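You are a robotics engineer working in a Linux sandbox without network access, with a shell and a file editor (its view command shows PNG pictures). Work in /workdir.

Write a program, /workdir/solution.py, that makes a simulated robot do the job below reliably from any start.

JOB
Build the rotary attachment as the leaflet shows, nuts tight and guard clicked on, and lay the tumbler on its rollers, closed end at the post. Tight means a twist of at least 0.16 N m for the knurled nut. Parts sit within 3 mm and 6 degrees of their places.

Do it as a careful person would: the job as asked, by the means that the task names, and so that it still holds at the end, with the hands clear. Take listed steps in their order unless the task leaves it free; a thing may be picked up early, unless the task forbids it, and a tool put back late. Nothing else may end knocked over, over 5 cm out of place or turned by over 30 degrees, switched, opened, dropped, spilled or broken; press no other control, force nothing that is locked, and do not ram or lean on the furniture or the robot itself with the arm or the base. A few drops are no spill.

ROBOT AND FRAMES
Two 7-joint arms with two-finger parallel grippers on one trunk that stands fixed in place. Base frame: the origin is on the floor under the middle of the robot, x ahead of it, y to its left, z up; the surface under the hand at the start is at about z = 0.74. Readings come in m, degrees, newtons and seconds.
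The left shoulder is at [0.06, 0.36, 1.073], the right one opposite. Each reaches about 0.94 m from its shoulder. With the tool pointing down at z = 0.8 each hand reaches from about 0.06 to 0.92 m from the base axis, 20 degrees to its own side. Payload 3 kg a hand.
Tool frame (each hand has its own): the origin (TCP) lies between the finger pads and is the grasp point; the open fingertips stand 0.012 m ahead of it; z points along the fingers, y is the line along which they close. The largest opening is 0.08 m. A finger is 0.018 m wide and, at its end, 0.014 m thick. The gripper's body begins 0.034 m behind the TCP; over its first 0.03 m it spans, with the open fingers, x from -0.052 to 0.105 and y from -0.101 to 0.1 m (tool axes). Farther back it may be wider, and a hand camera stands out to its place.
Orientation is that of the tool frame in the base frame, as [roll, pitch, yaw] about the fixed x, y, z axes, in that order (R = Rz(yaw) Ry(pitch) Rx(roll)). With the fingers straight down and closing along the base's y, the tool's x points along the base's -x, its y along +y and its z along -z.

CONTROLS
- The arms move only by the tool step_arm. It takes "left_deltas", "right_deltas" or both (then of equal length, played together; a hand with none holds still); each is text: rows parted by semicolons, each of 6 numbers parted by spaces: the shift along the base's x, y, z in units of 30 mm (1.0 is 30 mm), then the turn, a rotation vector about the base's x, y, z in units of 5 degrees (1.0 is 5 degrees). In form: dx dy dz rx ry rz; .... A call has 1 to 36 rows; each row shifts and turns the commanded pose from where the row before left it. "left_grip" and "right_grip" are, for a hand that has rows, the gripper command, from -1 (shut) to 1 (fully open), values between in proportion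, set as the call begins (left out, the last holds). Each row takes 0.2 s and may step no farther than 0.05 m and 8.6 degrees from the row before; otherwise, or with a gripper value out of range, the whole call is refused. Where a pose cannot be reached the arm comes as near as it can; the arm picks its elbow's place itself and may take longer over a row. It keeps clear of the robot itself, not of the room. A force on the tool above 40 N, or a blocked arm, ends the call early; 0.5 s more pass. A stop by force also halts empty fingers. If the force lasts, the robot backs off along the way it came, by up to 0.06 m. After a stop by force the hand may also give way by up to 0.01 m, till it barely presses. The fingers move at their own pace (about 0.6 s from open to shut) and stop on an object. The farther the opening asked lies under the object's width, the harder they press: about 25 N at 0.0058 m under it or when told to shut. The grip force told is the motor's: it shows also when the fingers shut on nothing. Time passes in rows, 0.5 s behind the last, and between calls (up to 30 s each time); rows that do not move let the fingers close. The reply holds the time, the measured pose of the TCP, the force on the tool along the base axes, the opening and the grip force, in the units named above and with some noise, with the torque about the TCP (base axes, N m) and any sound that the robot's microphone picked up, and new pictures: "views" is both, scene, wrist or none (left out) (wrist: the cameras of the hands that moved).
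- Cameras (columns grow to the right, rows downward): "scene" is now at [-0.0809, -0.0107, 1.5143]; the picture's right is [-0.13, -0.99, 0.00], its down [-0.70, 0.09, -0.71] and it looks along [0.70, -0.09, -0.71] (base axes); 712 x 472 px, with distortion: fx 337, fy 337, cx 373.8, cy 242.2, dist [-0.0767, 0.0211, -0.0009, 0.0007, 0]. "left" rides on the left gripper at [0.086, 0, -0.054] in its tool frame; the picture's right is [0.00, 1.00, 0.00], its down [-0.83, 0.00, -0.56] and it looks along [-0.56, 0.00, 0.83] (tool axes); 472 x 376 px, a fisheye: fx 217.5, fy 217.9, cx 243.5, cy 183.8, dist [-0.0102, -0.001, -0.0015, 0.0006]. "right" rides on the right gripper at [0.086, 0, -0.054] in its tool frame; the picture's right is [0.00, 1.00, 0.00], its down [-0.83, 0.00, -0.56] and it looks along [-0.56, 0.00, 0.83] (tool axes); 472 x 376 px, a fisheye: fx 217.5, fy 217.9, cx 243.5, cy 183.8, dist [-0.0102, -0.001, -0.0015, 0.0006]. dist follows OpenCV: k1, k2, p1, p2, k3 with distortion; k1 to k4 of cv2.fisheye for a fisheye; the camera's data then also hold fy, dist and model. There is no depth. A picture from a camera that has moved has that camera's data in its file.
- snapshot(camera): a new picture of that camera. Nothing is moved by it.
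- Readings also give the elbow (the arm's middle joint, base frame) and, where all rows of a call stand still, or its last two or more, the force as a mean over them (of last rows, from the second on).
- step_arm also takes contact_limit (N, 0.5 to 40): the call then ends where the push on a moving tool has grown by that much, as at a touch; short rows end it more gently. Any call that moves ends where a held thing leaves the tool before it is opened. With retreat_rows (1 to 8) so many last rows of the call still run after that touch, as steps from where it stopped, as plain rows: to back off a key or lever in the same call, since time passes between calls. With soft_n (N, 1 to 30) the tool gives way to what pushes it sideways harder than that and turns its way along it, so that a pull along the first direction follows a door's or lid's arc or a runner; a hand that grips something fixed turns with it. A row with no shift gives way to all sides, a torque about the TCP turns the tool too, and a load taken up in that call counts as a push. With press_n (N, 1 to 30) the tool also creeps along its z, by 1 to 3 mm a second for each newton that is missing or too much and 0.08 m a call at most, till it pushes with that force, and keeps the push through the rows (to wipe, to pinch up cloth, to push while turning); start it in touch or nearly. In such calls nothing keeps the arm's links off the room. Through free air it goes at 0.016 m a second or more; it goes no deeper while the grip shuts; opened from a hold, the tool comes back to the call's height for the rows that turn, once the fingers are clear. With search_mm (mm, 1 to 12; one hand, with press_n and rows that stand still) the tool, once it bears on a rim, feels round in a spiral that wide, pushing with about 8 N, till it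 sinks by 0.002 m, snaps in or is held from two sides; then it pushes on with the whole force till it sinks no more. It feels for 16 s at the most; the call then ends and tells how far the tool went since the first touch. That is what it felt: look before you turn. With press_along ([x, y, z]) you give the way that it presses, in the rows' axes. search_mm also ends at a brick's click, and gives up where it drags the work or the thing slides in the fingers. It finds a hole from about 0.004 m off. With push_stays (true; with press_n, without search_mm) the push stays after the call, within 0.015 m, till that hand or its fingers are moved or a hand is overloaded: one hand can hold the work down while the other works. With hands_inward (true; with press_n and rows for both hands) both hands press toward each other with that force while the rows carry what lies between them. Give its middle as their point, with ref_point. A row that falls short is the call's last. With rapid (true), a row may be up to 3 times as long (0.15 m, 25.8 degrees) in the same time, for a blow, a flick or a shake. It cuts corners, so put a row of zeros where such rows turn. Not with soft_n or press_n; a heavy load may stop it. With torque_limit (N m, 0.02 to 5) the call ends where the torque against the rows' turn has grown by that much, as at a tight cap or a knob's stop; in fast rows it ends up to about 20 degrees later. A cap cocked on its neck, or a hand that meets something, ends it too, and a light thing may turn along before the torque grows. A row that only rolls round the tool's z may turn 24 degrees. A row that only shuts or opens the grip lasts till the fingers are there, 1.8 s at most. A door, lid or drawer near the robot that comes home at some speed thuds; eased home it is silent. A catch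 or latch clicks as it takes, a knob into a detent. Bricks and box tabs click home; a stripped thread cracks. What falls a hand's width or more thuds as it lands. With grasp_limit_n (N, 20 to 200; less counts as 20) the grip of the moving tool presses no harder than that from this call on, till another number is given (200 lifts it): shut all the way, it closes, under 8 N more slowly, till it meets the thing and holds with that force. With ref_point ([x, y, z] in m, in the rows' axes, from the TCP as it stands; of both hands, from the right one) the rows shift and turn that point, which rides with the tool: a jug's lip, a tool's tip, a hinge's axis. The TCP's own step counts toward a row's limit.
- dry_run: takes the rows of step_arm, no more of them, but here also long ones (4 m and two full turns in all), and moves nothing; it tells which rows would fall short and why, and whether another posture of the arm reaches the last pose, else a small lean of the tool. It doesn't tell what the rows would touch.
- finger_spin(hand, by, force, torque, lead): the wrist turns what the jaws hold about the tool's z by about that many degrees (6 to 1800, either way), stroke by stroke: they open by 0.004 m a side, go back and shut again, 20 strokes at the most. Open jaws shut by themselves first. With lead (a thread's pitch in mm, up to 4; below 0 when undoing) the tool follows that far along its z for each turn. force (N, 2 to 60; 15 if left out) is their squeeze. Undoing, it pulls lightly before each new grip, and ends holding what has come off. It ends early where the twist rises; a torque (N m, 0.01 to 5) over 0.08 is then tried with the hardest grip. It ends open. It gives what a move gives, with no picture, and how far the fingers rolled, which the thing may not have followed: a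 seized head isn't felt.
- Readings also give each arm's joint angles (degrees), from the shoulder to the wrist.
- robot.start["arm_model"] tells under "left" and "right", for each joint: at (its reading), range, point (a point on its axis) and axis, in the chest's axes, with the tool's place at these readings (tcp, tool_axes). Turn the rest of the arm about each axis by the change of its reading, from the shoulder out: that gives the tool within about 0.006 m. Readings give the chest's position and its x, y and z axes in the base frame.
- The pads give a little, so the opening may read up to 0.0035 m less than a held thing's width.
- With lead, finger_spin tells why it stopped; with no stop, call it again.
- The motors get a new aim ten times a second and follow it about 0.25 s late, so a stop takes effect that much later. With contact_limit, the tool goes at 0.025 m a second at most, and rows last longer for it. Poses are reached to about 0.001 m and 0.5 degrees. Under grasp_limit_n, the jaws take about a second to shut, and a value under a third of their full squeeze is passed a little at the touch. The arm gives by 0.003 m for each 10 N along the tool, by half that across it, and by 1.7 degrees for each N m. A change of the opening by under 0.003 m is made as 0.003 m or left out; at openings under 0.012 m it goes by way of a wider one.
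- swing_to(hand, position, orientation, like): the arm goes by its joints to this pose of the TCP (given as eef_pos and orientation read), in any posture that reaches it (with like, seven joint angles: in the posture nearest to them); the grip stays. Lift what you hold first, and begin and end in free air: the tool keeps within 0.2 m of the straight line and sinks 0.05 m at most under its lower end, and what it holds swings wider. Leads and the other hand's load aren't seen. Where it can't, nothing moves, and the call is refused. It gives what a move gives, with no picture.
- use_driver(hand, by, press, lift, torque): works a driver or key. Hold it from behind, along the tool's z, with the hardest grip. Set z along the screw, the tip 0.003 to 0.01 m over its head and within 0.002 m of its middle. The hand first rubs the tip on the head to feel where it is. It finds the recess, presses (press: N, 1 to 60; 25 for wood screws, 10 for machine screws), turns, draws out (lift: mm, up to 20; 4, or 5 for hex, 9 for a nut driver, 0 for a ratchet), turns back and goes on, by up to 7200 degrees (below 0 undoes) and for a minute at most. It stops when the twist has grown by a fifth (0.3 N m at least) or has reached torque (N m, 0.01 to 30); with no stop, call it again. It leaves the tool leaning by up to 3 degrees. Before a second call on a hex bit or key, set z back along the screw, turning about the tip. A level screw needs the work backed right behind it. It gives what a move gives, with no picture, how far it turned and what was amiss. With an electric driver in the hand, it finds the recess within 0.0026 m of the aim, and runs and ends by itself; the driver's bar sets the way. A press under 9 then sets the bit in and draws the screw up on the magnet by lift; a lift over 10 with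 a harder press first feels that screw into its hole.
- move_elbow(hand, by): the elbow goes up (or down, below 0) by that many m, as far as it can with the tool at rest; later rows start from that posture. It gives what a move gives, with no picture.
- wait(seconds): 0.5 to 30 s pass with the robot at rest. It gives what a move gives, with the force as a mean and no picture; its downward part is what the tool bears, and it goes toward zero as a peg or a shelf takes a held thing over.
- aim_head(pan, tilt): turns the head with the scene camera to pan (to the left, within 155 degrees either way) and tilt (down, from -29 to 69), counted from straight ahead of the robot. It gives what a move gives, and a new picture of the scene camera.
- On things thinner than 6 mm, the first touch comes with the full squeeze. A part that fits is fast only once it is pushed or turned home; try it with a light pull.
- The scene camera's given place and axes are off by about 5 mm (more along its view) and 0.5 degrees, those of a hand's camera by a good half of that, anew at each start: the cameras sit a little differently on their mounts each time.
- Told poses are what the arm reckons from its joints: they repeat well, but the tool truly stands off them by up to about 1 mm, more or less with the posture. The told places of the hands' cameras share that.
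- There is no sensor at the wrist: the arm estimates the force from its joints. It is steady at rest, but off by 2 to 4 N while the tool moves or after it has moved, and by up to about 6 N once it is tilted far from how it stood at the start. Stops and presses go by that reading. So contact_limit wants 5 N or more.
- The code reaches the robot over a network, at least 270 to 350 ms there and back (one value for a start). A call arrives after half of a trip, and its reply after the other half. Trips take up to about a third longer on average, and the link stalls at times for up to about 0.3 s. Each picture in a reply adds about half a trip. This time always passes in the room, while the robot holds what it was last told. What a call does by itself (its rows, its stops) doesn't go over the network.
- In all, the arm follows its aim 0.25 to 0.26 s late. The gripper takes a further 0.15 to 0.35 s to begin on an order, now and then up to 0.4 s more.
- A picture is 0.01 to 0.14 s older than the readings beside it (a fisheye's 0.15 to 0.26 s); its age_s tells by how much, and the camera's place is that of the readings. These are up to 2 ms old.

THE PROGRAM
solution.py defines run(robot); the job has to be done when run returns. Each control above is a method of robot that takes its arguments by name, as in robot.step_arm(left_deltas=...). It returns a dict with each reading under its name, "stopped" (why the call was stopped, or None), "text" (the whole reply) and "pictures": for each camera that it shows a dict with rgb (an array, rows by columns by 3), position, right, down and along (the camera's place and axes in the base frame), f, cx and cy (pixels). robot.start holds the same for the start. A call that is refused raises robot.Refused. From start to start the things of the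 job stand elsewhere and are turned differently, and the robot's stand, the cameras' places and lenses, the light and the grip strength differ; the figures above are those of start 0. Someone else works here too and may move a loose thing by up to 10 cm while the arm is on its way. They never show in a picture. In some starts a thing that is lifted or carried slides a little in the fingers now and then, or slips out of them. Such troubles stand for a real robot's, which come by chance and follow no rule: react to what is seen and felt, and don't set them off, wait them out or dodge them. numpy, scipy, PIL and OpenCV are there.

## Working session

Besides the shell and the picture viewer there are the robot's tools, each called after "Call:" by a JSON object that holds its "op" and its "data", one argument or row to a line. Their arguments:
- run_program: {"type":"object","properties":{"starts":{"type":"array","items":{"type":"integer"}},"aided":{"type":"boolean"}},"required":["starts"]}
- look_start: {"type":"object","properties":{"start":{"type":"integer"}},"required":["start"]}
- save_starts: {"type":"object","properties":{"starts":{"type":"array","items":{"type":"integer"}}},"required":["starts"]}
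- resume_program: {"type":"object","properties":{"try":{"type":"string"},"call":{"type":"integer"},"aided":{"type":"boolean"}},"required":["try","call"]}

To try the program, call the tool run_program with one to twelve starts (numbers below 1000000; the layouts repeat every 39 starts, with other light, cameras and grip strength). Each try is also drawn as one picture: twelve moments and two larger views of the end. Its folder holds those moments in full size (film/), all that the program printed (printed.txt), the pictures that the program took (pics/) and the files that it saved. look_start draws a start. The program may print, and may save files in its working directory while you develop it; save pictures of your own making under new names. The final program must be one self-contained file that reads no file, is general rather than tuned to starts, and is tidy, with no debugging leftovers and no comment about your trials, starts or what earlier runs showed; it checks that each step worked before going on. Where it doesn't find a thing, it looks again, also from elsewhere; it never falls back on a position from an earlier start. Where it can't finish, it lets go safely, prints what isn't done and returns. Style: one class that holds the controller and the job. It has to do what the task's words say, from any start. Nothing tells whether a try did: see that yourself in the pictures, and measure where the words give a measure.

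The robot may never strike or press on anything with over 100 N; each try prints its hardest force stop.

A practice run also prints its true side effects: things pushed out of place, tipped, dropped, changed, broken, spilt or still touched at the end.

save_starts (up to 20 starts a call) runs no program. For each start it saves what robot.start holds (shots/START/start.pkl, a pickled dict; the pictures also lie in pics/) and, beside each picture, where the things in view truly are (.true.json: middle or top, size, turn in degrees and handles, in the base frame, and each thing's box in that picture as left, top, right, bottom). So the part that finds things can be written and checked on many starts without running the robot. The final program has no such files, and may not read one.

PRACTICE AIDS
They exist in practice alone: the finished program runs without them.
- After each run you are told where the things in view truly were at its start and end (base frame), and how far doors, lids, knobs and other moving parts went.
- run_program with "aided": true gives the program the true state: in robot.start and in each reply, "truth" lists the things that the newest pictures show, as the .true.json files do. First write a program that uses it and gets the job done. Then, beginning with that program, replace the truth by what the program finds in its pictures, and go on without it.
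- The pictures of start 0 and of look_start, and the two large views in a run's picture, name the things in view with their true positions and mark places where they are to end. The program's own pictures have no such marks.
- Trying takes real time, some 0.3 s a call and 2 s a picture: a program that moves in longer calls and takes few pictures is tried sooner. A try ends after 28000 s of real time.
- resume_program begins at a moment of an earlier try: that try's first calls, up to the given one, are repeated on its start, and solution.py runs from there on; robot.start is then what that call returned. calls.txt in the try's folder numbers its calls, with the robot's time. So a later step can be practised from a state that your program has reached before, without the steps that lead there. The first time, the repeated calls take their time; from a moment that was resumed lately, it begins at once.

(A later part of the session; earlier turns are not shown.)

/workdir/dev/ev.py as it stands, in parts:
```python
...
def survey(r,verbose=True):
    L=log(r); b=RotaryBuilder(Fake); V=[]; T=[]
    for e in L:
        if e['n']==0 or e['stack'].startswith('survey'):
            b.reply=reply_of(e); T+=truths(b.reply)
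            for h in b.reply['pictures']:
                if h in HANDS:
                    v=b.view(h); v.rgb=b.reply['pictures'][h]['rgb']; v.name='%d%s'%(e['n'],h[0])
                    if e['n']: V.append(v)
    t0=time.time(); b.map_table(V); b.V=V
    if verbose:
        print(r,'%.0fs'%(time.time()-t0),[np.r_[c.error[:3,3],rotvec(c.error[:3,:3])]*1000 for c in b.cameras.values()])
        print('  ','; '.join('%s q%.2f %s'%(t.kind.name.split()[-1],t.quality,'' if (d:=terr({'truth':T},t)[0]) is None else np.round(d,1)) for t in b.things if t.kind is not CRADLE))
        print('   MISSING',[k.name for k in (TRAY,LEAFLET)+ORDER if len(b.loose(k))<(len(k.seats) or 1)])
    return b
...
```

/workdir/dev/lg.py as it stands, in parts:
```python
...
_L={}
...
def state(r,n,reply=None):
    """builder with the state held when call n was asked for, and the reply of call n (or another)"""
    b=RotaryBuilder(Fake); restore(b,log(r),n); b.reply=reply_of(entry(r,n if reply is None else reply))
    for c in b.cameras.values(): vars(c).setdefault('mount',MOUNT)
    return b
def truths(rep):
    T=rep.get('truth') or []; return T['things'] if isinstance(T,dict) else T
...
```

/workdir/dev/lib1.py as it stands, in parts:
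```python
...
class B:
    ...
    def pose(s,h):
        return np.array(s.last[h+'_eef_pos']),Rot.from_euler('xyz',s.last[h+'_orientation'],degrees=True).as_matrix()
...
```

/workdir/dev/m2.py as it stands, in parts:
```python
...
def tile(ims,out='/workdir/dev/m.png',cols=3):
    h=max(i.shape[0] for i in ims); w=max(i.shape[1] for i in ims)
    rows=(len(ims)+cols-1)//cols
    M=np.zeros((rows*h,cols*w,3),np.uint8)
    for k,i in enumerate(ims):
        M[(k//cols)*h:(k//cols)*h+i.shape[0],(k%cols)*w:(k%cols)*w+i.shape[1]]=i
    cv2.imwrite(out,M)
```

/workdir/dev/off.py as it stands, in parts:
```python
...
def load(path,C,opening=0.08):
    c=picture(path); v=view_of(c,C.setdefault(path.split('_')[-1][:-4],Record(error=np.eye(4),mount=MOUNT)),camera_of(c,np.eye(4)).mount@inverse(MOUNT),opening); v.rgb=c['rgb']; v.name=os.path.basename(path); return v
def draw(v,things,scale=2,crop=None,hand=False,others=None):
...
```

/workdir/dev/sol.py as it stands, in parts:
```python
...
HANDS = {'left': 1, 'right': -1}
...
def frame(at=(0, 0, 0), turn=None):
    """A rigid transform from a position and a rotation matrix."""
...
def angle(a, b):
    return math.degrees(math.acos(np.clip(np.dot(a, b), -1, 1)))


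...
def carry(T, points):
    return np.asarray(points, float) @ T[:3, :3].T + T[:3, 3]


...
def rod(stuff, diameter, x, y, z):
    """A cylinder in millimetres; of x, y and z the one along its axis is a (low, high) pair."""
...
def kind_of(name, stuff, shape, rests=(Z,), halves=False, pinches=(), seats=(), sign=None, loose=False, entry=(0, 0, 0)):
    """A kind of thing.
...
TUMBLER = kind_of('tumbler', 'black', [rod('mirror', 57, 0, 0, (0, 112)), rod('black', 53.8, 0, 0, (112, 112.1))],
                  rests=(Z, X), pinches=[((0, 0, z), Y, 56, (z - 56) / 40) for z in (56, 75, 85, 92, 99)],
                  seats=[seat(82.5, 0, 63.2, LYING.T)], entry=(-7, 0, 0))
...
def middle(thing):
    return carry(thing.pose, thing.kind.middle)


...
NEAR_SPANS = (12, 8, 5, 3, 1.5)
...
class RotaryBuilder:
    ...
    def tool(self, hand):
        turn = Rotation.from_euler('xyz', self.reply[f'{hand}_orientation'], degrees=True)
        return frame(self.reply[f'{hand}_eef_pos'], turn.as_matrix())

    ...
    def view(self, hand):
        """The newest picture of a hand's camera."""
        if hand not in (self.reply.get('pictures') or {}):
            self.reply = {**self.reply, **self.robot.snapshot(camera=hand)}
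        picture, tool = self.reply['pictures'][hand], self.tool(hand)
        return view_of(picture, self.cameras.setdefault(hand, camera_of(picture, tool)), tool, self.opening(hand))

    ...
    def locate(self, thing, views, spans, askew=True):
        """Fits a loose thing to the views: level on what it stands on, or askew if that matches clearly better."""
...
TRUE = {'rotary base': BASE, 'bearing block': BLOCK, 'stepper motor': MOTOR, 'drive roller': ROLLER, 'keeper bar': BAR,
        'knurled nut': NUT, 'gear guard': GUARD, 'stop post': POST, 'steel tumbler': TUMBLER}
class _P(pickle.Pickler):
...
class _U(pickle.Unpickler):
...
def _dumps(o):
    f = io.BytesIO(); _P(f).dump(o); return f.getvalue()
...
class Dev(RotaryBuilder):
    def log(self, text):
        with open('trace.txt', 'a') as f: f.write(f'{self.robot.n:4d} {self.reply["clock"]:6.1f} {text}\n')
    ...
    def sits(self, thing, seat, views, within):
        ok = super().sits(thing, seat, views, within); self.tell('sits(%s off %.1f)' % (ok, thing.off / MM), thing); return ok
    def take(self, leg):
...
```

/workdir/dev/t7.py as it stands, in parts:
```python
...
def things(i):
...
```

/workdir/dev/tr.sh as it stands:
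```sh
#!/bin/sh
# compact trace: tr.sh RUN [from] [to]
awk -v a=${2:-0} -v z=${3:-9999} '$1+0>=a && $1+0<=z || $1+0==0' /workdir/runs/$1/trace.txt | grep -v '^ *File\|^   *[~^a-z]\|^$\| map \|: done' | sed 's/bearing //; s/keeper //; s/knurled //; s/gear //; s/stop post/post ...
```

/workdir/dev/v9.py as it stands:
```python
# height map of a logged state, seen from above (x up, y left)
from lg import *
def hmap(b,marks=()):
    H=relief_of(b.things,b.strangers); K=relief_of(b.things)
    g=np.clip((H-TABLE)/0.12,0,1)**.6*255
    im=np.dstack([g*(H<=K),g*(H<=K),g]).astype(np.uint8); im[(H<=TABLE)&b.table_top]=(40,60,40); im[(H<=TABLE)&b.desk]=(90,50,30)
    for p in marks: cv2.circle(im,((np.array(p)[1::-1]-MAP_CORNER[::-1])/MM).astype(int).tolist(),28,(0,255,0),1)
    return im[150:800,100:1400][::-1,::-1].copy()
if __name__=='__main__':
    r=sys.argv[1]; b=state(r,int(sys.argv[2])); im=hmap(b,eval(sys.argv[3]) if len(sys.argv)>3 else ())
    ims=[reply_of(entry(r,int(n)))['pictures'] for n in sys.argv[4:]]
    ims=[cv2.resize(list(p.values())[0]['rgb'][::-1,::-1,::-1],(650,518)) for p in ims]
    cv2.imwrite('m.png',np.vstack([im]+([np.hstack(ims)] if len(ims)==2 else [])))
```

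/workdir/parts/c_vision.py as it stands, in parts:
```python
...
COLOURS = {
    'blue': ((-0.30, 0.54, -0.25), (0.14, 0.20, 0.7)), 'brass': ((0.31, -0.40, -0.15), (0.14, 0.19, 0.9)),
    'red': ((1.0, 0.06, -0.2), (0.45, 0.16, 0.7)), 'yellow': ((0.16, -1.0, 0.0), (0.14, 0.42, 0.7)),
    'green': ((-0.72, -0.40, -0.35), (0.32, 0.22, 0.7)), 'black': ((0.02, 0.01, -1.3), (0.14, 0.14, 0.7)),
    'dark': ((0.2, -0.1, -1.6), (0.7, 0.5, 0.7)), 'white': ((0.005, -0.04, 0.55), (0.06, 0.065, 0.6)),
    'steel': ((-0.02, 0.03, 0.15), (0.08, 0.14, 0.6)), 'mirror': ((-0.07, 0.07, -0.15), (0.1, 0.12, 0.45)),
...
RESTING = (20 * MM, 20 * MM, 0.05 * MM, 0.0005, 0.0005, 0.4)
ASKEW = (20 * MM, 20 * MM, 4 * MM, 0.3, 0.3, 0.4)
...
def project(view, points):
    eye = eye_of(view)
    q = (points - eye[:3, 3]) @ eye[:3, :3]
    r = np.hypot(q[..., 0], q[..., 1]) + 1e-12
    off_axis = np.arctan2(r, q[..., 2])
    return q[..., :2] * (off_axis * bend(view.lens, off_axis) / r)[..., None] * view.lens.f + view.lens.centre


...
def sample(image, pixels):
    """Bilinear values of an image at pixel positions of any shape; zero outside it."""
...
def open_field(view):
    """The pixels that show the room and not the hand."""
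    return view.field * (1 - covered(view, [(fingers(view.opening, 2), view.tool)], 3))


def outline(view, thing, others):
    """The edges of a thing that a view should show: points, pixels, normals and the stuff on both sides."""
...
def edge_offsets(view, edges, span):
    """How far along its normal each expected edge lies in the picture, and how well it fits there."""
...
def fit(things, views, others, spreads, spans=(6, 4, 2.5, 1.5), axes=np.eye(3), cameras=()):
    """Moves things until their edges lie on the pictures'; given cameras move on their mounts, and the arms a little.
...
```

```bash
cd /workdir; for s in 45 76 73 42; do echo == $s; grep -E "tumbler|guard" runs/019_start$s/trace.txt | cut -c1-150; done
```

```text
== 45
   9   34.5   map tumbler q0.63 [761 -69 796] err [-0.7 -0.9  0. ] yaw 0.1/-36.0 tilt 0.0/0
   9   34.5   map gear guard q0.78 [634 -63 767] err [-0.6 -1.9  0. ] yaw -36.5/143.0 tilt 0.0/0
  36  126.5 take tumbler left hop cost 5.0 leans [22, 23] tight 0
  38  137.9   confirm(moved 0.7) tumbler q0.60 [761 -68 796] err [-0.9 -0.2  0. ] yaw 179.9/-36.0 tilt 0.0/0
  45  154.8   confirm(moved 0.4) tumbler q0.63 [866 416 796] err [ 0.2 -1.3  0. ] yaw -120.2/24.0 tilt 0.0/0
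  82  301.3 take tumbler left hop cost 2.2 leans [7, 8] tight 0
  83  310.2 * the tumbler is not where it was; looking for it
  96  366.6 * no tumbler was found
 136  478.6 * Not done: motor not in place, roller not in place, roller not in place, keeper bar not in place, keeper bar not in place, knurled nut no
== 76
   9   34.1   map tumbler q0.62 [ 791 -129  796] err [-0.4  0.1  0.1] yaw 0.3/10.0 tilt 0.0/0
   9   34.1   map gear guard q0.84 [712 -94 767] err [-1.1 -1.8  0.1] yaw 162.7/163.0 tilt 0.0/0
  30  104.7 take tumbler left hop cost 9.5 leans [30, 30] tight 0
  31  109.3 * the tumbler is not where it was; looking for it
  41  154.6   confirm(moved 1.7) tumbler q0.45 [ 789 -128  796] err [-1.6  1.3  0. ] yaw -44.7/10.0 tilt 0.0/0
  41  154.6 take tumbler left hop cost 9.9 leans [30, 30] tight 0
  43  165.8   confirm(moved 2.1) tumbler q0.52 [ 790 -129  796] err [-1.2  0.5  0. ] yaw -44.9/10.0 tilt 0.0/0
  50  182.4 * the tumbler is not where it was; looking for it
  67  251.5 * no tumbler was found
  69  255.7 take gear guard right hop cost 4.1 leans [0, 0] tight 0
  70  262.7   confirm(moved 0.6) gear guard q0.85 [712 -93 767] err [-0.9 -1.2  0. ] yaw 162.6/163.0 tilt 0.0/0
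  78  283.9   confirm(moved 0.4) gear guard q0.84 [ 638 -208  767] err [-0.9  1.6  0. ] yaw -0.2/0.0 tilt 0.0/0
 178  633.5 * Not done: bearing block not in place, bearing block not in place, motor not in place, roller not in place, roller not in place, keeper b
== 73
   9   37.0   map tumbler q0.60 [838 -87 796] err [ 0.7 -1.2  0. ] yaw 0.0/8.0 tilt 0.0/0
   9   37.0   map gear guard q0.73 [691 -87 767] err [ 0.1 -1.8  0. ] yaw -74.4/-74.0 tilt 0.0/0
  28  116.4 take tumbler left hop cost 9.0 leans [37, 38] tight 0
  29  120.9 * the tumbler is not where it was; looking for it
  33  132.6   confirm(moved 2.4) tumbler q0.49 [836 -86 796] err [-1.5 -0.3  0. ] yaw -30.1/8.0 tilt 0.0/0
  33  132.6 take tumbler left hop cost 8.8 leans [37, 38] tight 0
  34  136.0   confirm(moved 1.4) tumbler q0.65 [837 -87 796] err [ 0.2 -1.1  0. ] yaw -30.2/8.0 tilt 0.0/0
  41  153.7   confirm(moved 1.8) tumbler q0.57 [662 418 796] err [ 0.5 -0.3  0. ] yaw -15.0/23.0 tilt 0.0/0
  73  272.5 take tumbler left hop cost 5.6 leans [0, 0] tight 0
  74  277.6   confirm(moved 1.1) tumbler q0.71 [661 417 796] err [ 0.1 -1.2  0. ] yaw -30.2/23.0 tilt 0.0/0
  81  290.8   confirm(moved 6.7) tumbler q0.71 [659 362 796] err [-0.2 -1.1  0. ] yaw -45.2/2.0 tilt 0.0/0
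  81  290.8 take tumbler left hop cost 5.4 leans [0, 0] tight 0
  82  294.1   confirm(moved 0.3) tumbler q0.69 [659 362 796] err [-0.2 -1.4  0. ] yaw -45.4/2.0 tilt 0.0/0
  89  307.3   confirm(moved 0.4) tumbler q0.68 [662 356 796] err [-0.4 -0.9  0. ] yaw -45.2/3.0 tilt 0.0/0
  89  307.3 take tumbler left hop cost 5.4 leans [0, 0] tight 0
  90  310.1   confirm(moved 0.3) tumbler q0.68 [662 356 796] err [-0.1 -0.9  0. ] yaw -45.4/3.0 tilt 0.0/0
  97  323.3   confirm(moved 0.2) tumbler q0.70 [662 356 796] err [-0.8 -1.1  0. ] yaw -45.2/3.0 tilt 0.0/0
  97  323.3 take tumbler left hop cost 5.4 leans [0, 0] tight 0
  98  326.5   confirm(moved 0.4) tumbler q0.70 [663 356 796] err [-0.4 -1.1  0. ] yaw -30.3/3.0 tilt 0.0/0
 105  340.4   confirm(moved 0.4) tumbler q0.67 [662 356 796] err [-0.3 -0.6  0. ] yaw -45.2/-12.0 tilt 0.0/0
 105  340.4 take tumbler left hop cost 5.4 leans [0, 0] tight 0
 106  343.0   confirm(moved 0.3) tumbler q0.69 [662 356 796] err [-0.1 -0.8  0. ] yaw -45.4/-12.0 tilt 0.0/0
 113  355.6   confirm(moved 0.4) tumbler q0.69 [662 356 796] err [ 0.1 -1.4  0. ] yaw -45.2/-11.0 tilt 0.0/0
 113  355.6 take tumbler left hop cost 5.4 leans [0, 0] tight 0
 114  358.4   confirm(moved 0.2) tumbler q0.71 [662 356 796] err [ 0.3 -1.3  0. ] yaw -45.4/-11.0 tilt 0.0/0
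 121  371.4   confirm(moved 0.2) tumbler q0.69 [662 356 796] err [-0.9 -1.1  0. ] yaw -45.2/-11.0 tilt 0.0/0
 121  371.4 take tumbler left hop cost 5.4 leans [0, 0] tight 0
 122  374.2   confirm(moved 0.3) tumbler q0.70 [662 356 796] err [-0.6 -1.1  0. ] yaw -45.4/-11.0 tilt 0.0/0
 129  387.0   confirm(moved 0.6) tumbler q0.69 [662 357 796] err [-0.3 -0.5  0. ] yaw -45.3/-10.0 tilt 0.0/0
 129  387.0 take tumbler left hop cost 5.4 leans [0, 0] tight 0
 130  390.2   confirm(moved 0.8) tumbler q0.70 [662 356 796] err [ 0.3 -1.   0. ] yaw -30.4/-10.0 tilt 0.0/0
 137  404.1   confirm(moved 0.4) tumbler q0.67 [662 356 796] err [-0.4 -0.7  0. ] yaw -45.2/-24.0 tilt 0.0/0
 137  404.1 take tumbler left hop cost 5.4 leans [0, 0] tight 0
 138  407.1   confirm(moved 0.7) tumbler q0.71 [662 356 796] err [ 0.3 -1.   0. ] yaw -45.4/-24.0 tilt 0.0/0
 145  420.1   confirm(moved 0.3) tumbler q0.72 [662 356 796] err [ 0.2 -1.2  0.1] yaw -45.0/-24.0 tilt 0.0/0
 145  420.1 take tumbler left hop cost 5.4 leans [0, 0] tight 0
 146  422.8   confirm(moved 0.5) tumbler q0.70 [662 356 796] err [ 0.  -0.7  0. ] yaw -45.1/-24.0 tilt 0.0/0
 153  436.3   confirm(moved 0.9) tumbler q0.71 [663 356 796] err [-0.1 -1.2  0. ] yaw -45.1/-24.0 tilt 0.0/0
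 153  436.3 take tumbler left hop cost 5.4 leans [0, 0] tight 0
 154  439.8   confirm(moved 0.3) tumbler q0.70 [663 356 796] err [-0.4 -1.   0. ] yaw -45.3/-24.0 tilt 0.0/0
 161  453.0   confirm(moved 0.1) tumbler q0.69 [662 356 796] err [-0.1 -1.   0. ] yaw -45.2/-23.0 tilt 0.0/0
 161  453.0 take tumbler left hop cost 5.4 leans [0, 0] tight 0
 162  456.1   confirm(moved 0.0) tumbler q0.69 [662 356 796] err [-0.1 -1.   0. ] yaw -45.4/-23.0 tilt 0.0/0
 169  468.9   confirm(moved 0.9) tumbler q0.68 [662 357 796] err [ 0.  -0.1  0. ] yaw -45.2/-23.0 tilt 0.0/0
 169  468.9 take tumbler left hop cost 5.4 leans [0, 0] tight 0
 170  472.4   confirm(moved 0.3) tumbler q0.69 [662 357 796] err [ 0.3 -0.2  0. ] yaw -45.4/-23.0 tilt 0.0/0
 177  485.1   confirm(moved 0.6) tumbler q0.65 [662 357 796] err [-1.1 -0.4  0. ] yaw -45.3/-23.0 tilt 0.0/0
 177  485.1 take tumbler left hop cost 5.4 leans [0, 0] tight 0
 178  488.0   confirm(moved 0.5) tumbler q0.69 [662 356 796] err [-0.9 -0.8  0. ] yaw -45.5/-23.0 tilt 0.0/0
 185  501.2   confirm(moved 0.8) tumbler q0.68 [661 356 796] err [-0.7 -0.9  0. ] yaw -45.2/-23.0 tilt 0.0/0
 185  501.2 take tumbler left hop cost 5.4 leans [0, 0] tight 0
 186  504.5   confirm(moved 0.4) tumbler q0.69 [662 356 796] err [-0.3 -0.9  0. ] yaw -45.4/-23.0 tilt 0.0/0
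 193  517.5   confirm(moved 0.5) tumbler q0.71 [662 356 796] err [ 0.5 -1.1  0. ] yaw -45.2/-22.0 tilt 0.0/0
 193  517.5 take tumbler left hop cost 5.4 leans [0, 0] tight 0
 194  520.8   confirm(moved 0.5) tumbler q0.68 [662 356 796] err [-0.  -0.9  0. ] yaw -45.4/-22.0 tilt 0.0/0
 201  533.6   confirm(moved 0.1) tumbler q0.69 [662 356 796] err [-0.1 -1.   0. ] yaw -45.2/-21.0 tilt 0.0/0
 201  533.6 take tumbler left hop cost 5.4 leans [0, 0] tight 0
 202  536.4   confirm(moved 0.2) tumbler q0.69 [662 356 796] err [ 0.1 -1.2  0. ] yaw -45.4/-21.0 tilt 0.0/0
 209  549.4   confirm(moved 0.5) tumbler q0.67 [662 356 796] err [-0.5 -1.1  0. ] yaw -45.2/-21.0 tilt 0.0/0
 210  552.6 * Not done: bearing block not in place, motor not in place, roller not in place, roller not in place, keeper bar not in place, keeper bar 
== 42
   9   34.6   map tumbler q0.66 [ 845 -186  796] err [ 0.7 -0.5  0.1] yaw -0.0/6.0 tilt 0.0/0
   9   34.6   map gear guard q0.75 [ 659 -164  767] err [-0.5 -1.9  0. ] yaw -95.7/-96.0 tilt 0.0/0
  27  101.2 take tumbler right hop cost 4.7 leans [22, 23] tight 0
  29  112.1   confirm(moved 0.7) tumbler q0.68 [ 844 -185  796] err [ 0.  -0.3  0. ] yaw 44.9/6.0 tilt 0.0/0
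  36  127.3   confirm(moved 0.8) tumbler q0.60 [ 902 -315  796] err [-0.5 -0.4  0. ] yaw -0.1/-38.0 tilt 0.0/0
 116  378.6 take gear guard right hop cost 3.0 leans [15, 15] tight 0
 117  387.9 * the gear guard is not where it was; looking for it
 121  413.5   confirm(moved 5.3) gear guard q0.26 [ 665 -165  767] err [ 7.7 21.2  0. ] yaw -99.8/-123.0 tilt 0.0/0
 193  640.9 * Not done: knurled nut not fast, knurled nut not in place, gear guard not in place, stop post not in place, tumbler not in place
```

```bash
cd /workdir/dev; ./tr.sh 019_start47 19 86; python v9.py 019_start47 86 "[]" 77 85
```

```text
 19 82.4 base(True moved [0. 0.2] 0.04) base q0.71 [775 163 778] err [-0.4 -0.1 2.2] yaw -89.7/-90.0 t 0.1/0
 19 82.4 sits(True off 0.4) block q0.60 [798 218 771] err [-0.6 0.5 0.3] yaw 90.6/91.0 t 0.2/0
 19 82.4 take block left final cost 0.9 leans [8, 7] tight 0
 20 86.5 confirm(moved 1.0) block q0.76 [759 398 758] err [-0.7 0. 0.6] yaw 28.2/-151.0 t 0.0/0
 24 91.9 STOP stopped in row 9 (left hand): the held thing left the tool; the commanded pose is now the measured one
 24 94.2 * the block slipped out of the fingers
 28 113.7 take block left final cost 3.5 leans [15, 15] tight 0
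 30 126.1 confirm(moved 1.1) block q0.72 [708 500 758] err [1.1 0.9 0.6] yaw -79.7/101.0 t 0.0/0
 34 136.1 held(slid [-0.8 0.1 -0.2] 0.0) block q0.77 [749 217 839] err [0.3 -0.3 0.9] yaw -89.7/90.0 t 0.2/0
 34 136.1 base(True moved [1.6 0.2] 0.05) base q0.79 [776 163 779] err [1.2 0.1 2.8] yaw -89.8/-90.0 t 0.1/0
 36 139.6 * the block is held up 41 mm above its place
 41 151.9 base(True moved [0.1 -0.2] 0.06) base q0.75 [776 163 779] err [1.2 -0. 2.5] yaw -89.8/-90.0 t 0.0/0
 41 151.9 sits(True off 1.6) block q0.71 [752 218 771] err [0.6 0.6 -0.4] yaw -89.6/90.0 t 0.5/0
 41 151.9 take tumbler right hop cost 7.0 leans [22, 23] tight 0
 43 166.3 confirm(moved 1.0) tumbler q0.73 [815 -31 796] err [0.7 1. 0.1] yaw 45.1/-2.0 t 0.0/0
 50 181.4 confirm(moved 1.5) tumbler q0.67 [903 -148 796] err [1.5 0.4 0.1] yaw 15.0/-32.0 t 0.0/0
 50 181.4 take motor left hop cost 5.6 leans [7, 8] tight 0
 52 195.6 confirm(moved 1.1) motor q0.79 [674 411 763] err [-0.2 -0.1 0.1] yaw -112.2/-112.0 t 0.0/0
 60 218.6 confirm(moved 0.6) motor q0.74 [613 464 763] err [0.4 0.2 0.1] yaw -0.0/0.0 t 0.0/0
 60 218.6 take block left rough cost 15.1 leans [0, 0, 15] tight 1
 62 233.7 confirm(moved 0.6) block q0.73 [740 457 748] err [-0.7 0.3 -0. ] yaw 52.6/26.0 t 90.0/90
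 69 248.3 confirm(moved 0.4) block q0.76 [698 380 748] err [0.1 -0.4 -0. ] yaw -17.1/-31.0 t 90.0/90
 69 248.3 take motor left hop cost 4.6 leans [7, 8] tight 0
 70 251.9 confirm(moved 2.2) motor q0.70 [611 465 763] err [-1.8 0.5 0. ] yaw -0.4/0.0 t 0.0/0
 77 268.1 confirm(moved 0.4) motor q0.69 [830 464 763] err [-0.8 -0.7 0. ] yaw 59.9/60.0 t 0.0/0
 77 268.1 take block left rough cost 15.1 leans [0, 0, 15] tight 1
 78 277.1 confirm(moved 0.6) block q0.74 [698 380 748] err [-0.4 -0.1 -0. ] yaw -25.8/-31.0 t 90.0/90
 85 291.9 confirm(moved 0.3) block q0.61 [734 128 762] err [-0. 0.7 -0.2] yaw -112.2/-91.0 t 90.0/90
 85 291.9 take block left rough cost 15.1 leans [0, 0, 15] tight 1
 86 297.1 confirm(moved 0.3) block q0.62 [734 128 762] err [0.2 0.5 -0.2] yaw -85.1/-91.0 t 90.0/90
```

View /workdir/dev/m.png

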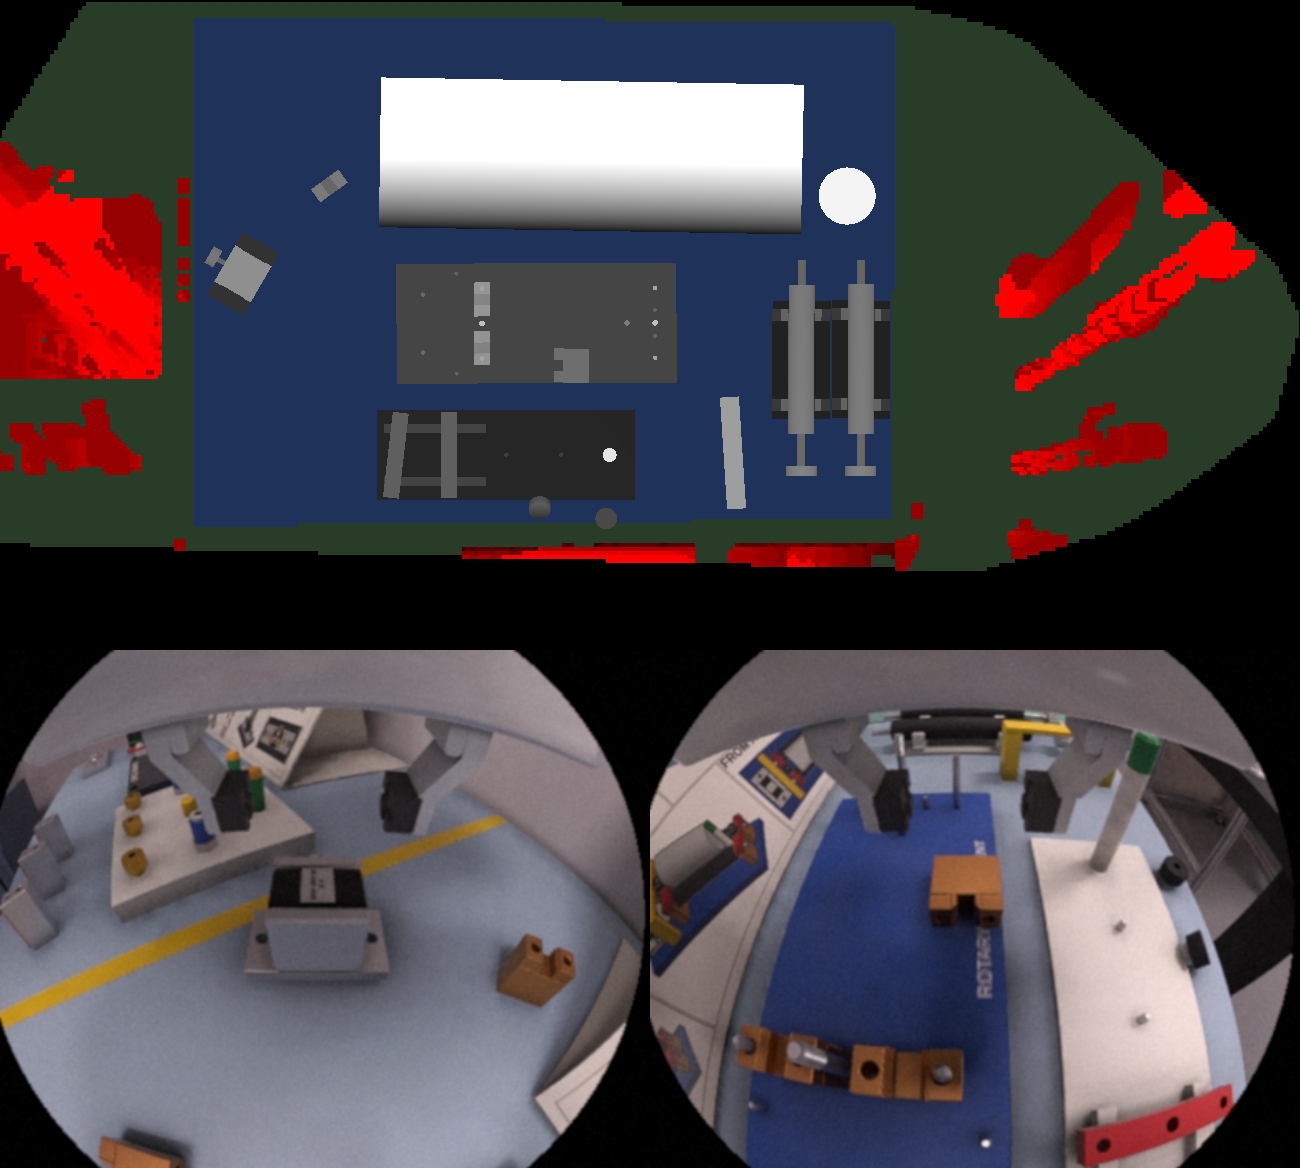

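```bash
cd /workdir/dev; cat > v16.py <<'E'
from ev import *
ims=[]
for r,n in [('019_start45',83),('019_start76',31),('019_start76',50),('019_start73',29),('019_start45',85),('019_start76',53)]:
    b=state(r,n); h=[h for h in b.reply['pictures'] if h in HANDS]
    if not h: continue
    h=h[0]; v=b.view(h); v.rgb=b.reply['pictures'][h]['rgb']; v.name='%s %d'%(r[-2:],n)
    u=[t for t in truths(b.reply) if t['name']=='steel tumbler'][0]
    b.things=[t for t in b.things if t.kind is not TUMBLER]
    t=Record(kind=TUMBLER,pose=frame(np.array(u['centre'])-[0,0,.056]),seat=None); b.things.append(t)
    b.locate(t,[v],NEAR_SPANS); e=outline(v,t,b.things); o,m=edge_offsets(v,e,1.5)
    print(r,n,say(t),u['centre'])
    for pair in sorted(set(zip(*e.stuff))):
        k=(e.stuff[0]==pair[0])&(e.stuff[1]==pair[1]); print('    ',*pair,k.sum(),'w%.1f'%e.weights[k].sum(),'merit %.2f'%m[k].mean(),'off %.1f'%np.abs(o[k]).mean())
    ims.append(cv2.resize(draw(v,[t],2,25,others=b.things),(480,480)))
tile(ims,cols=3)
E
python v16.py
```

```text
019_start45 83 tumbler       [864.7 416.3 796. ] yaw   -0.2 tilt   0.0 q 0.47 n 139 [0.866, 0.417, 0.796]
     black mirror 80 w78.0 merit 0.67 off 1.0
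     mirror mirror 30 w9.0 merit 0.11 off 1.1
     mirror steel 8 w6.6 merit 0.41 off 1.3
     mirror table 131 w29.9 merit 0.16 off 1.1
     mirror white 5 w4.5 merit 0.13 off 1.0
     table mirror 60 w10.9 merit 0.29 off 0.3
019_start76 31 tumbler       [ 789.4 -127.7  796. ] yaw   -0.0 tilt   0.0 q 0.45 n 147 [0.791, -0.129, 0.796]
     black mirror 80 w70.6 merit 0.44 off 1.0
     mirror black 20 w17.6 merit 0.67 off 0.3
     mirror mirror 32 w9.0 merit 0.14 off 1.2
     mirror table 105 w23.8 merit 0.16 off 0.9
     mirror white 18 w13.9 merit 0.40 off 0.5
     table mirror 59 w12.5 merit 0.22 off 1.4
019_start76 50 tumbler       [912.2 331.7 796. ] yaw   -0.1 tilt   0.0 q 0.41 n 125 [0.915, 0.333, 0.796]
     black mirror 80 w70.6 merit 0.56 off 1.1
     mirror mirror 32 w9.0 merit 0.14 off 1.2
     mirror table 143 w33.3 merit 0.21 off 1.0
     table mirror 59 w12.5 merit 0.17 off 1.3
019_start73 29 tumbler       [835.4 -86.2 796. ] yaw   -0.1 tilt   0.0 q 0.48 n 113 [0.837, -0.086, 0.796]
     black mirror 60 w44.1 merit 0.93 off 1.0
     mirror black 12 w10.5 merit 0.38 off 0.4
     mirror mirror 33 w8.4 merit 0.12 off 0.9
     mirror table 115 w26.6 merit 0.20 off 1.2
     mirror white 15 w10.1 merit 0.17 off 0.7
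     table mirror 60 w13.7 merit 0.50 off 0.8
019_start45 85 tumbler       [865.6 418.1 796. ] yaw   -0.0 tilt   0.0 q 0.52 n 96 [0.866, 0.417, 0.796]
     black mirror 65 w49.8 merit 0.84 off 0.8
     mirror mirror 31 w7.5 merit 0.03 off 1.2
     mirror table 116 w27.4 merit 0.25 off 0.9
     table mirror 43 w11.0 merit 0.32 off 0.8
019_start76 53 tumbler       [917.7 329.4 790.8] yaw   -0.0 tilt   1.6 q 0.73 n 99 [0.915, 0.333, 0.796]
     black mirror 55 w50.4 merit 0.86 off 0.2
     mirror mirror 25 w7.1 merit 0.13 off 1.2
     mirror table 76 w17.6 merit 0.36 off 0.7
     mirror white 20 w17.0 merit 0.37 off 0.9
     table mirror 35 w7.0 merit 0.52 off 0.4
```

View /workdir/dev/m.png

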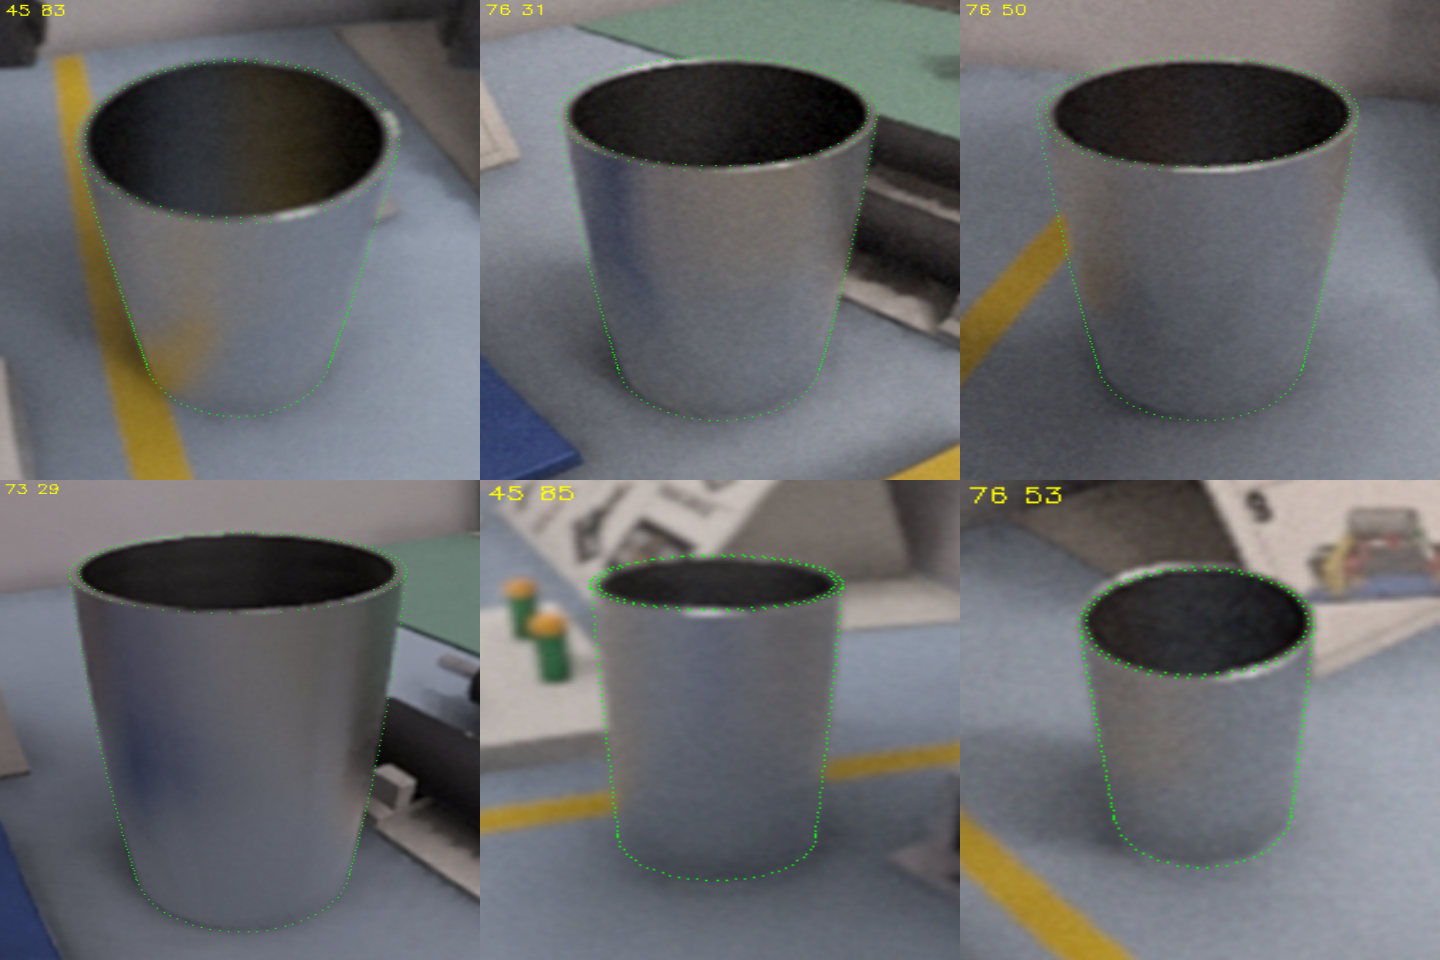

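```bash
cd /workdir/dev; cat > v17.py <<'E'
# collect tumbler views with truth
from ev import *
import pickle,sol
S=[]
for r in sorted(os.listdir('../runs')):
    if r[:3] not in ('016','018','019'): continue
    L=log(r); n0=0
    for e in L[10:-1]:
        for h in (e['reply'].get('pictures') or {}):
            us=[t for t in truths(e['reply']) if t['name']=='steel tumbler']
            if h not in HANDS or not us: continue
            u=us[0]; c=np.array(u['centre'])
            if np.linalg.norm(c-e['reply'][h+'_eef_pos'])>.2: continue
            b=state(r,e['n']); 
            held=b.held is not None and b.held.kind is TUMBLER
            if held or u['tilt']>2: continue
            v=b.view(h)
            if sample(open_field(v),project(v,c+.05*Z))<.5 or np.linalg.norm(c[:2]-v.tool[:2,3])>.09: continue
            n0+=1
            if n0>7: continue
            for t in b.things: vars(t).pop('relief',None)
            S.append(sol._dumps((r,e['n'],c,v,[t for t in b.things if t.kind is not TUMBLER])))
    _=__import__('lg')._L.pop(r)
pickle.dump(S,open('tumb.pkl','wb')); print(len(S))
E
python v17.py; cat > v18.py <<'E'
from ev import *
import pickle,sol,io
S=[sol._U(io.BytesIO(s)).load() for s in pickle.load(open('tumb.pkl','rb'))]
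def test(name,shape):
    K=kind_of('tumbler','black' if any(s.stuff=='black' for s in shape) else 'hollow',shape); Q=[];E=[]
    for r,n,c,v,T in S:
        v.likeness={}
        t=Record(kind=K,pose=frame(c-[.002,-.002,.056])); fit([t],[v],T,[RESTING],NEAR_SPANS); Q.append(t.quality); E.append((middle(t)-c)*1000)
    print(name,'q',np.percentile(Q,[0,5,25,50,90]),'err',np.mean(E,0),np.std(E,0),flush=True)
if __name__=='__main__':
  COLOURS['hollow']=((0.05,-0.05,-1.3),(0.3,0.4,0.8))
  for D,d,st in [(57,53.8,'black'),(57,52,'black'),(57,51,'black'),(56,52,'black'),(57,52,'hollow'),(56,51.5,'hollow')]:
    test((D,d,st),[rod('mirror',D,0,0,(0,112)),rod(st,d,0,0,(112,112.1))])
E
time python v18.py
```

```text
81
(57, 53.8, 'black') q [0.44 0.47 0.58 0.65 0.72] err [-0.03  0.05  0.04] [1.04 1.2  0.01]
(57, 52, 'black') q [0.38 0.48 0.53 0.58 0.66] err [-0.47  0.04  0.06] [0.98 1.25 0.01]
(57, 51, 'black') q [0.35 0.38 0.45 0.5  0.6 ] err [-0.71  0.04  0.05] [1.12 1.49 0.  ]
(56, 52, 'black') q [0.37 0.49 0.54 0.58 0.67] err [-0.6   0.07  0.06] [0.99 1.23 0.01]
(57, 52, 'hollow') q [0.39 0.48 0.53 0.58 0.67] err [-0.48  0.02  0.06] [0.98 1.23 0.01]
(56, 51.5, 'hollow') q [0.36 0.45 0.51 0.55 0.65] err [-0.76  0.04  0.06] [1.04 1.32 0.01]
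real	0m10.153s
user	0m9.965s
sys	0m0.388s
```

```bash
cd /workdir/dev; cat > v19.py <<'E'
from v18 import *
COLOURS['hollow']=((0.05,-0.05,-1.3),(0.3,0.4,0.8))
for D,d,H in [(57,54.5,112),(58,55.3,112),(57,53.8,114),(57,53,114),(57,52.5,116),(57,53.8,110),(57,54.5,110),(57,55.3,108),(56,53.2,112),(58,53.8,112)]:
    test((D,d,H),[rod('mirror',D,0,0,(0,H)),rod('hollow',d,0,0,(H,H+.1))])
K=kind_of('tumbler','hollow',[rod('mirror',57,0,0,(0,112)),rod('hollow',53.8,0,0,(112,112.1))])
for r,n,c,v,T in S[::3]:
    t=Record(kind=K,pose=frame(c-[.002,-.002,.056])); fit([t],[v],T,[RESTING],NEAR_SPANS); q=t.quality; e0=(middle(t)-c)*1000
    fit([t],[v],T,[ASKEW],NEAR_SPANS); print(r,n,'%.2f'%q,e0,'%.2f'%t.quality,(carry(t.pose,(0,0,.112))-c-[0,0,.056])*1000,'%.1f'%angle(t.pose[:3,2],Z))
E
time python v19.py
```

```text
(57, 54.5, 112) q [0.36 0.42 0.52 0.61 0.68] err [0.15 0.08 0.04] [1.11 1.16 0.01]
(58, 55.3, 112) q [0.27 0.34 0.44 0.49 0.64] err [0.44 0.16 0.04] [1.31 1.41 0.01]
(57, 53.8, 114) q [0.19 0.34 0.41 0.47 0.65] err [-1.73 -0.    1.04] [2.06 2.64 0.01]
(57, 53, 114) q [0.19 0.33 0.43 0.53 0.69] err [-1.99 -0.04  1.04] [2.07 2.75 0.01]
(57, 52.5, 116) q [0.11 0.27 0.37 0.44 0.59] err [-3.95 -0.03  2.04] [3.42 4.54 0.  ]
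(57, 53.8, 110) q [0.35 0.41 0.53 0.6  0.67] err [ 1.68  0.27 -0.94] [1.69 1.78 0.01]
(57, 54.5, 110) q [0.39 0.45 0.56 0.62 0.71] err [ 1.92  0.27 -0.94] [1.72 1.85 0.01]
(57, 55.3, 108) q [0.26 0.31 0.45 0.52 0.66] err [ 4.01  0.57 -1.94] [3.19 3.59 0.01]
(56, 53.2, 112) q [0.44 0.5  0.59 0.64 0.73] err [-0.25  0.07  0.05] [0.98 1.06 0.01]
(58, 53.8, 112) q [0.39 0.45 0.54 0.64 0.71] err [0.06 0.09 0.04] [1.07 1.21 0.01]
016_start0 46 0.73 [ 0.28 -0.36  0.05] 0.72 [ 0.37 -0.21 -0.22] 0.1
016_start4 32 0.73 [ 1.19 -0.69  0.04] 0.75 [ 1.24 -0.29 -0.52] 0.3
016_start5 36 0.68 [-0.16  0.21  0.04] 0.68 [ 0.1   0.37 -0.33] 0.2
016_start5 39 0.53 [-0.2  -0.26  0.05] 0.62 [ 0.86 -2.78 -2.57] 1.2
018_start1 278 0.48 [-3.93 -3.39  0.04] 0.66 [-0.06  0.33 -1.43] 0.5
018_start1 284 0.47 [-3.63 -3.13  0.04] 0.66 [-0.02  0.28 -1.39] 0.6
018_start15 43 0.65 [ 0.12 -0.3   0.03] 0.69 [ 1.02 -0.16 -0.75] 0.2
018_start16 377 0.65 [-0.27  0.14  0.04] 0.66 [ 0.42  0.31 -0.57] 0.3
018_start37 32 0.63 [1.   0.3  0.04] 0.65 [ 1.14  0.29 -0.05] 0.5
018_start37 41 0.70 [0.45 0.62 0.04] 0.76 [ 1.23  3.19 -2.31] 0.3
018_start37 44 0.68 [0.2  0.46 0.05] 0.69 [ 0.6   0.3  -0.46] 0.9
018_start7 38 0.60 [-0.99 -0.47  0.02] 0.68 [-0.25  0.26 -0.83] 0.2
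018_start8 36 0.64 [-0.08 -0.06  0.04] 0.67 [ 0.66  0.13 -0.61] 0.5
019_start45 38 0.60 [-0.9  -0.2   0.04] 0.69 [-1.69 -0.25 -2.19] 0.3
019_start45 83 0.48 [-0.97  0.07  0.04] 0.61 [ 1.59 -1.07 -2.72] 0.8
019_start45 104 0.50 [-2.26  0.64  0.04] 0.64 [-0.57  2.97 -1.96] 0.6
019_start46 51 0.53 [-0.98  1.67  0.03] 0.62 [ 0.65  1.49 -1.6 ] 0.1
019_start47 50 0.67 [1.5  0.43 0.06] 0.69 [0.84 0.29 0.49] 0.1
019_start54 30 0.62 [-0.22  0.48  0.06] 0.71 [-1.25 -0.84  1.3 ] 0.8
019_start61 36 0.73 [0.86 0.78 0.05] 0.74 [0.75 0.67 0.2 ] 0.1
019_start66 51 0.72 [0.99 1.41 0.04] 0.74 [ 1.26  0.98 -0.69] 0.6
019_start66 66 0.72 [0.13 0.9  0.04] 0.74 [ 0.66  0.65 -0.75] 0.8
019_start67 54 0.57 [-0.35 -0.7   0.03] 0.67 [ 1.11 -0.53 -0.9 ] 0.3
019_start73 33 0.59 [0.31 0.61 0.04] 0.77 [ 3.75 -0.19 -2.59] 1.1
019_start73 71 0.71 [-0.32 -0.47  0.04] 0.72 [ 0.17 -0.73 -1.04] 0.6
019_start76 33 0.71 [ 2.9  -0.32  0.05] 0.71 [ 2.87 -0.3   0.02] 0.5
019_start76 36 0.67 [ 0.6  -1.46  0.06] 0.73 [-0.07 -0.56  1.45] 0.5
real	0m20.163s
user	0m19.901s
sys	0m0.456s
```

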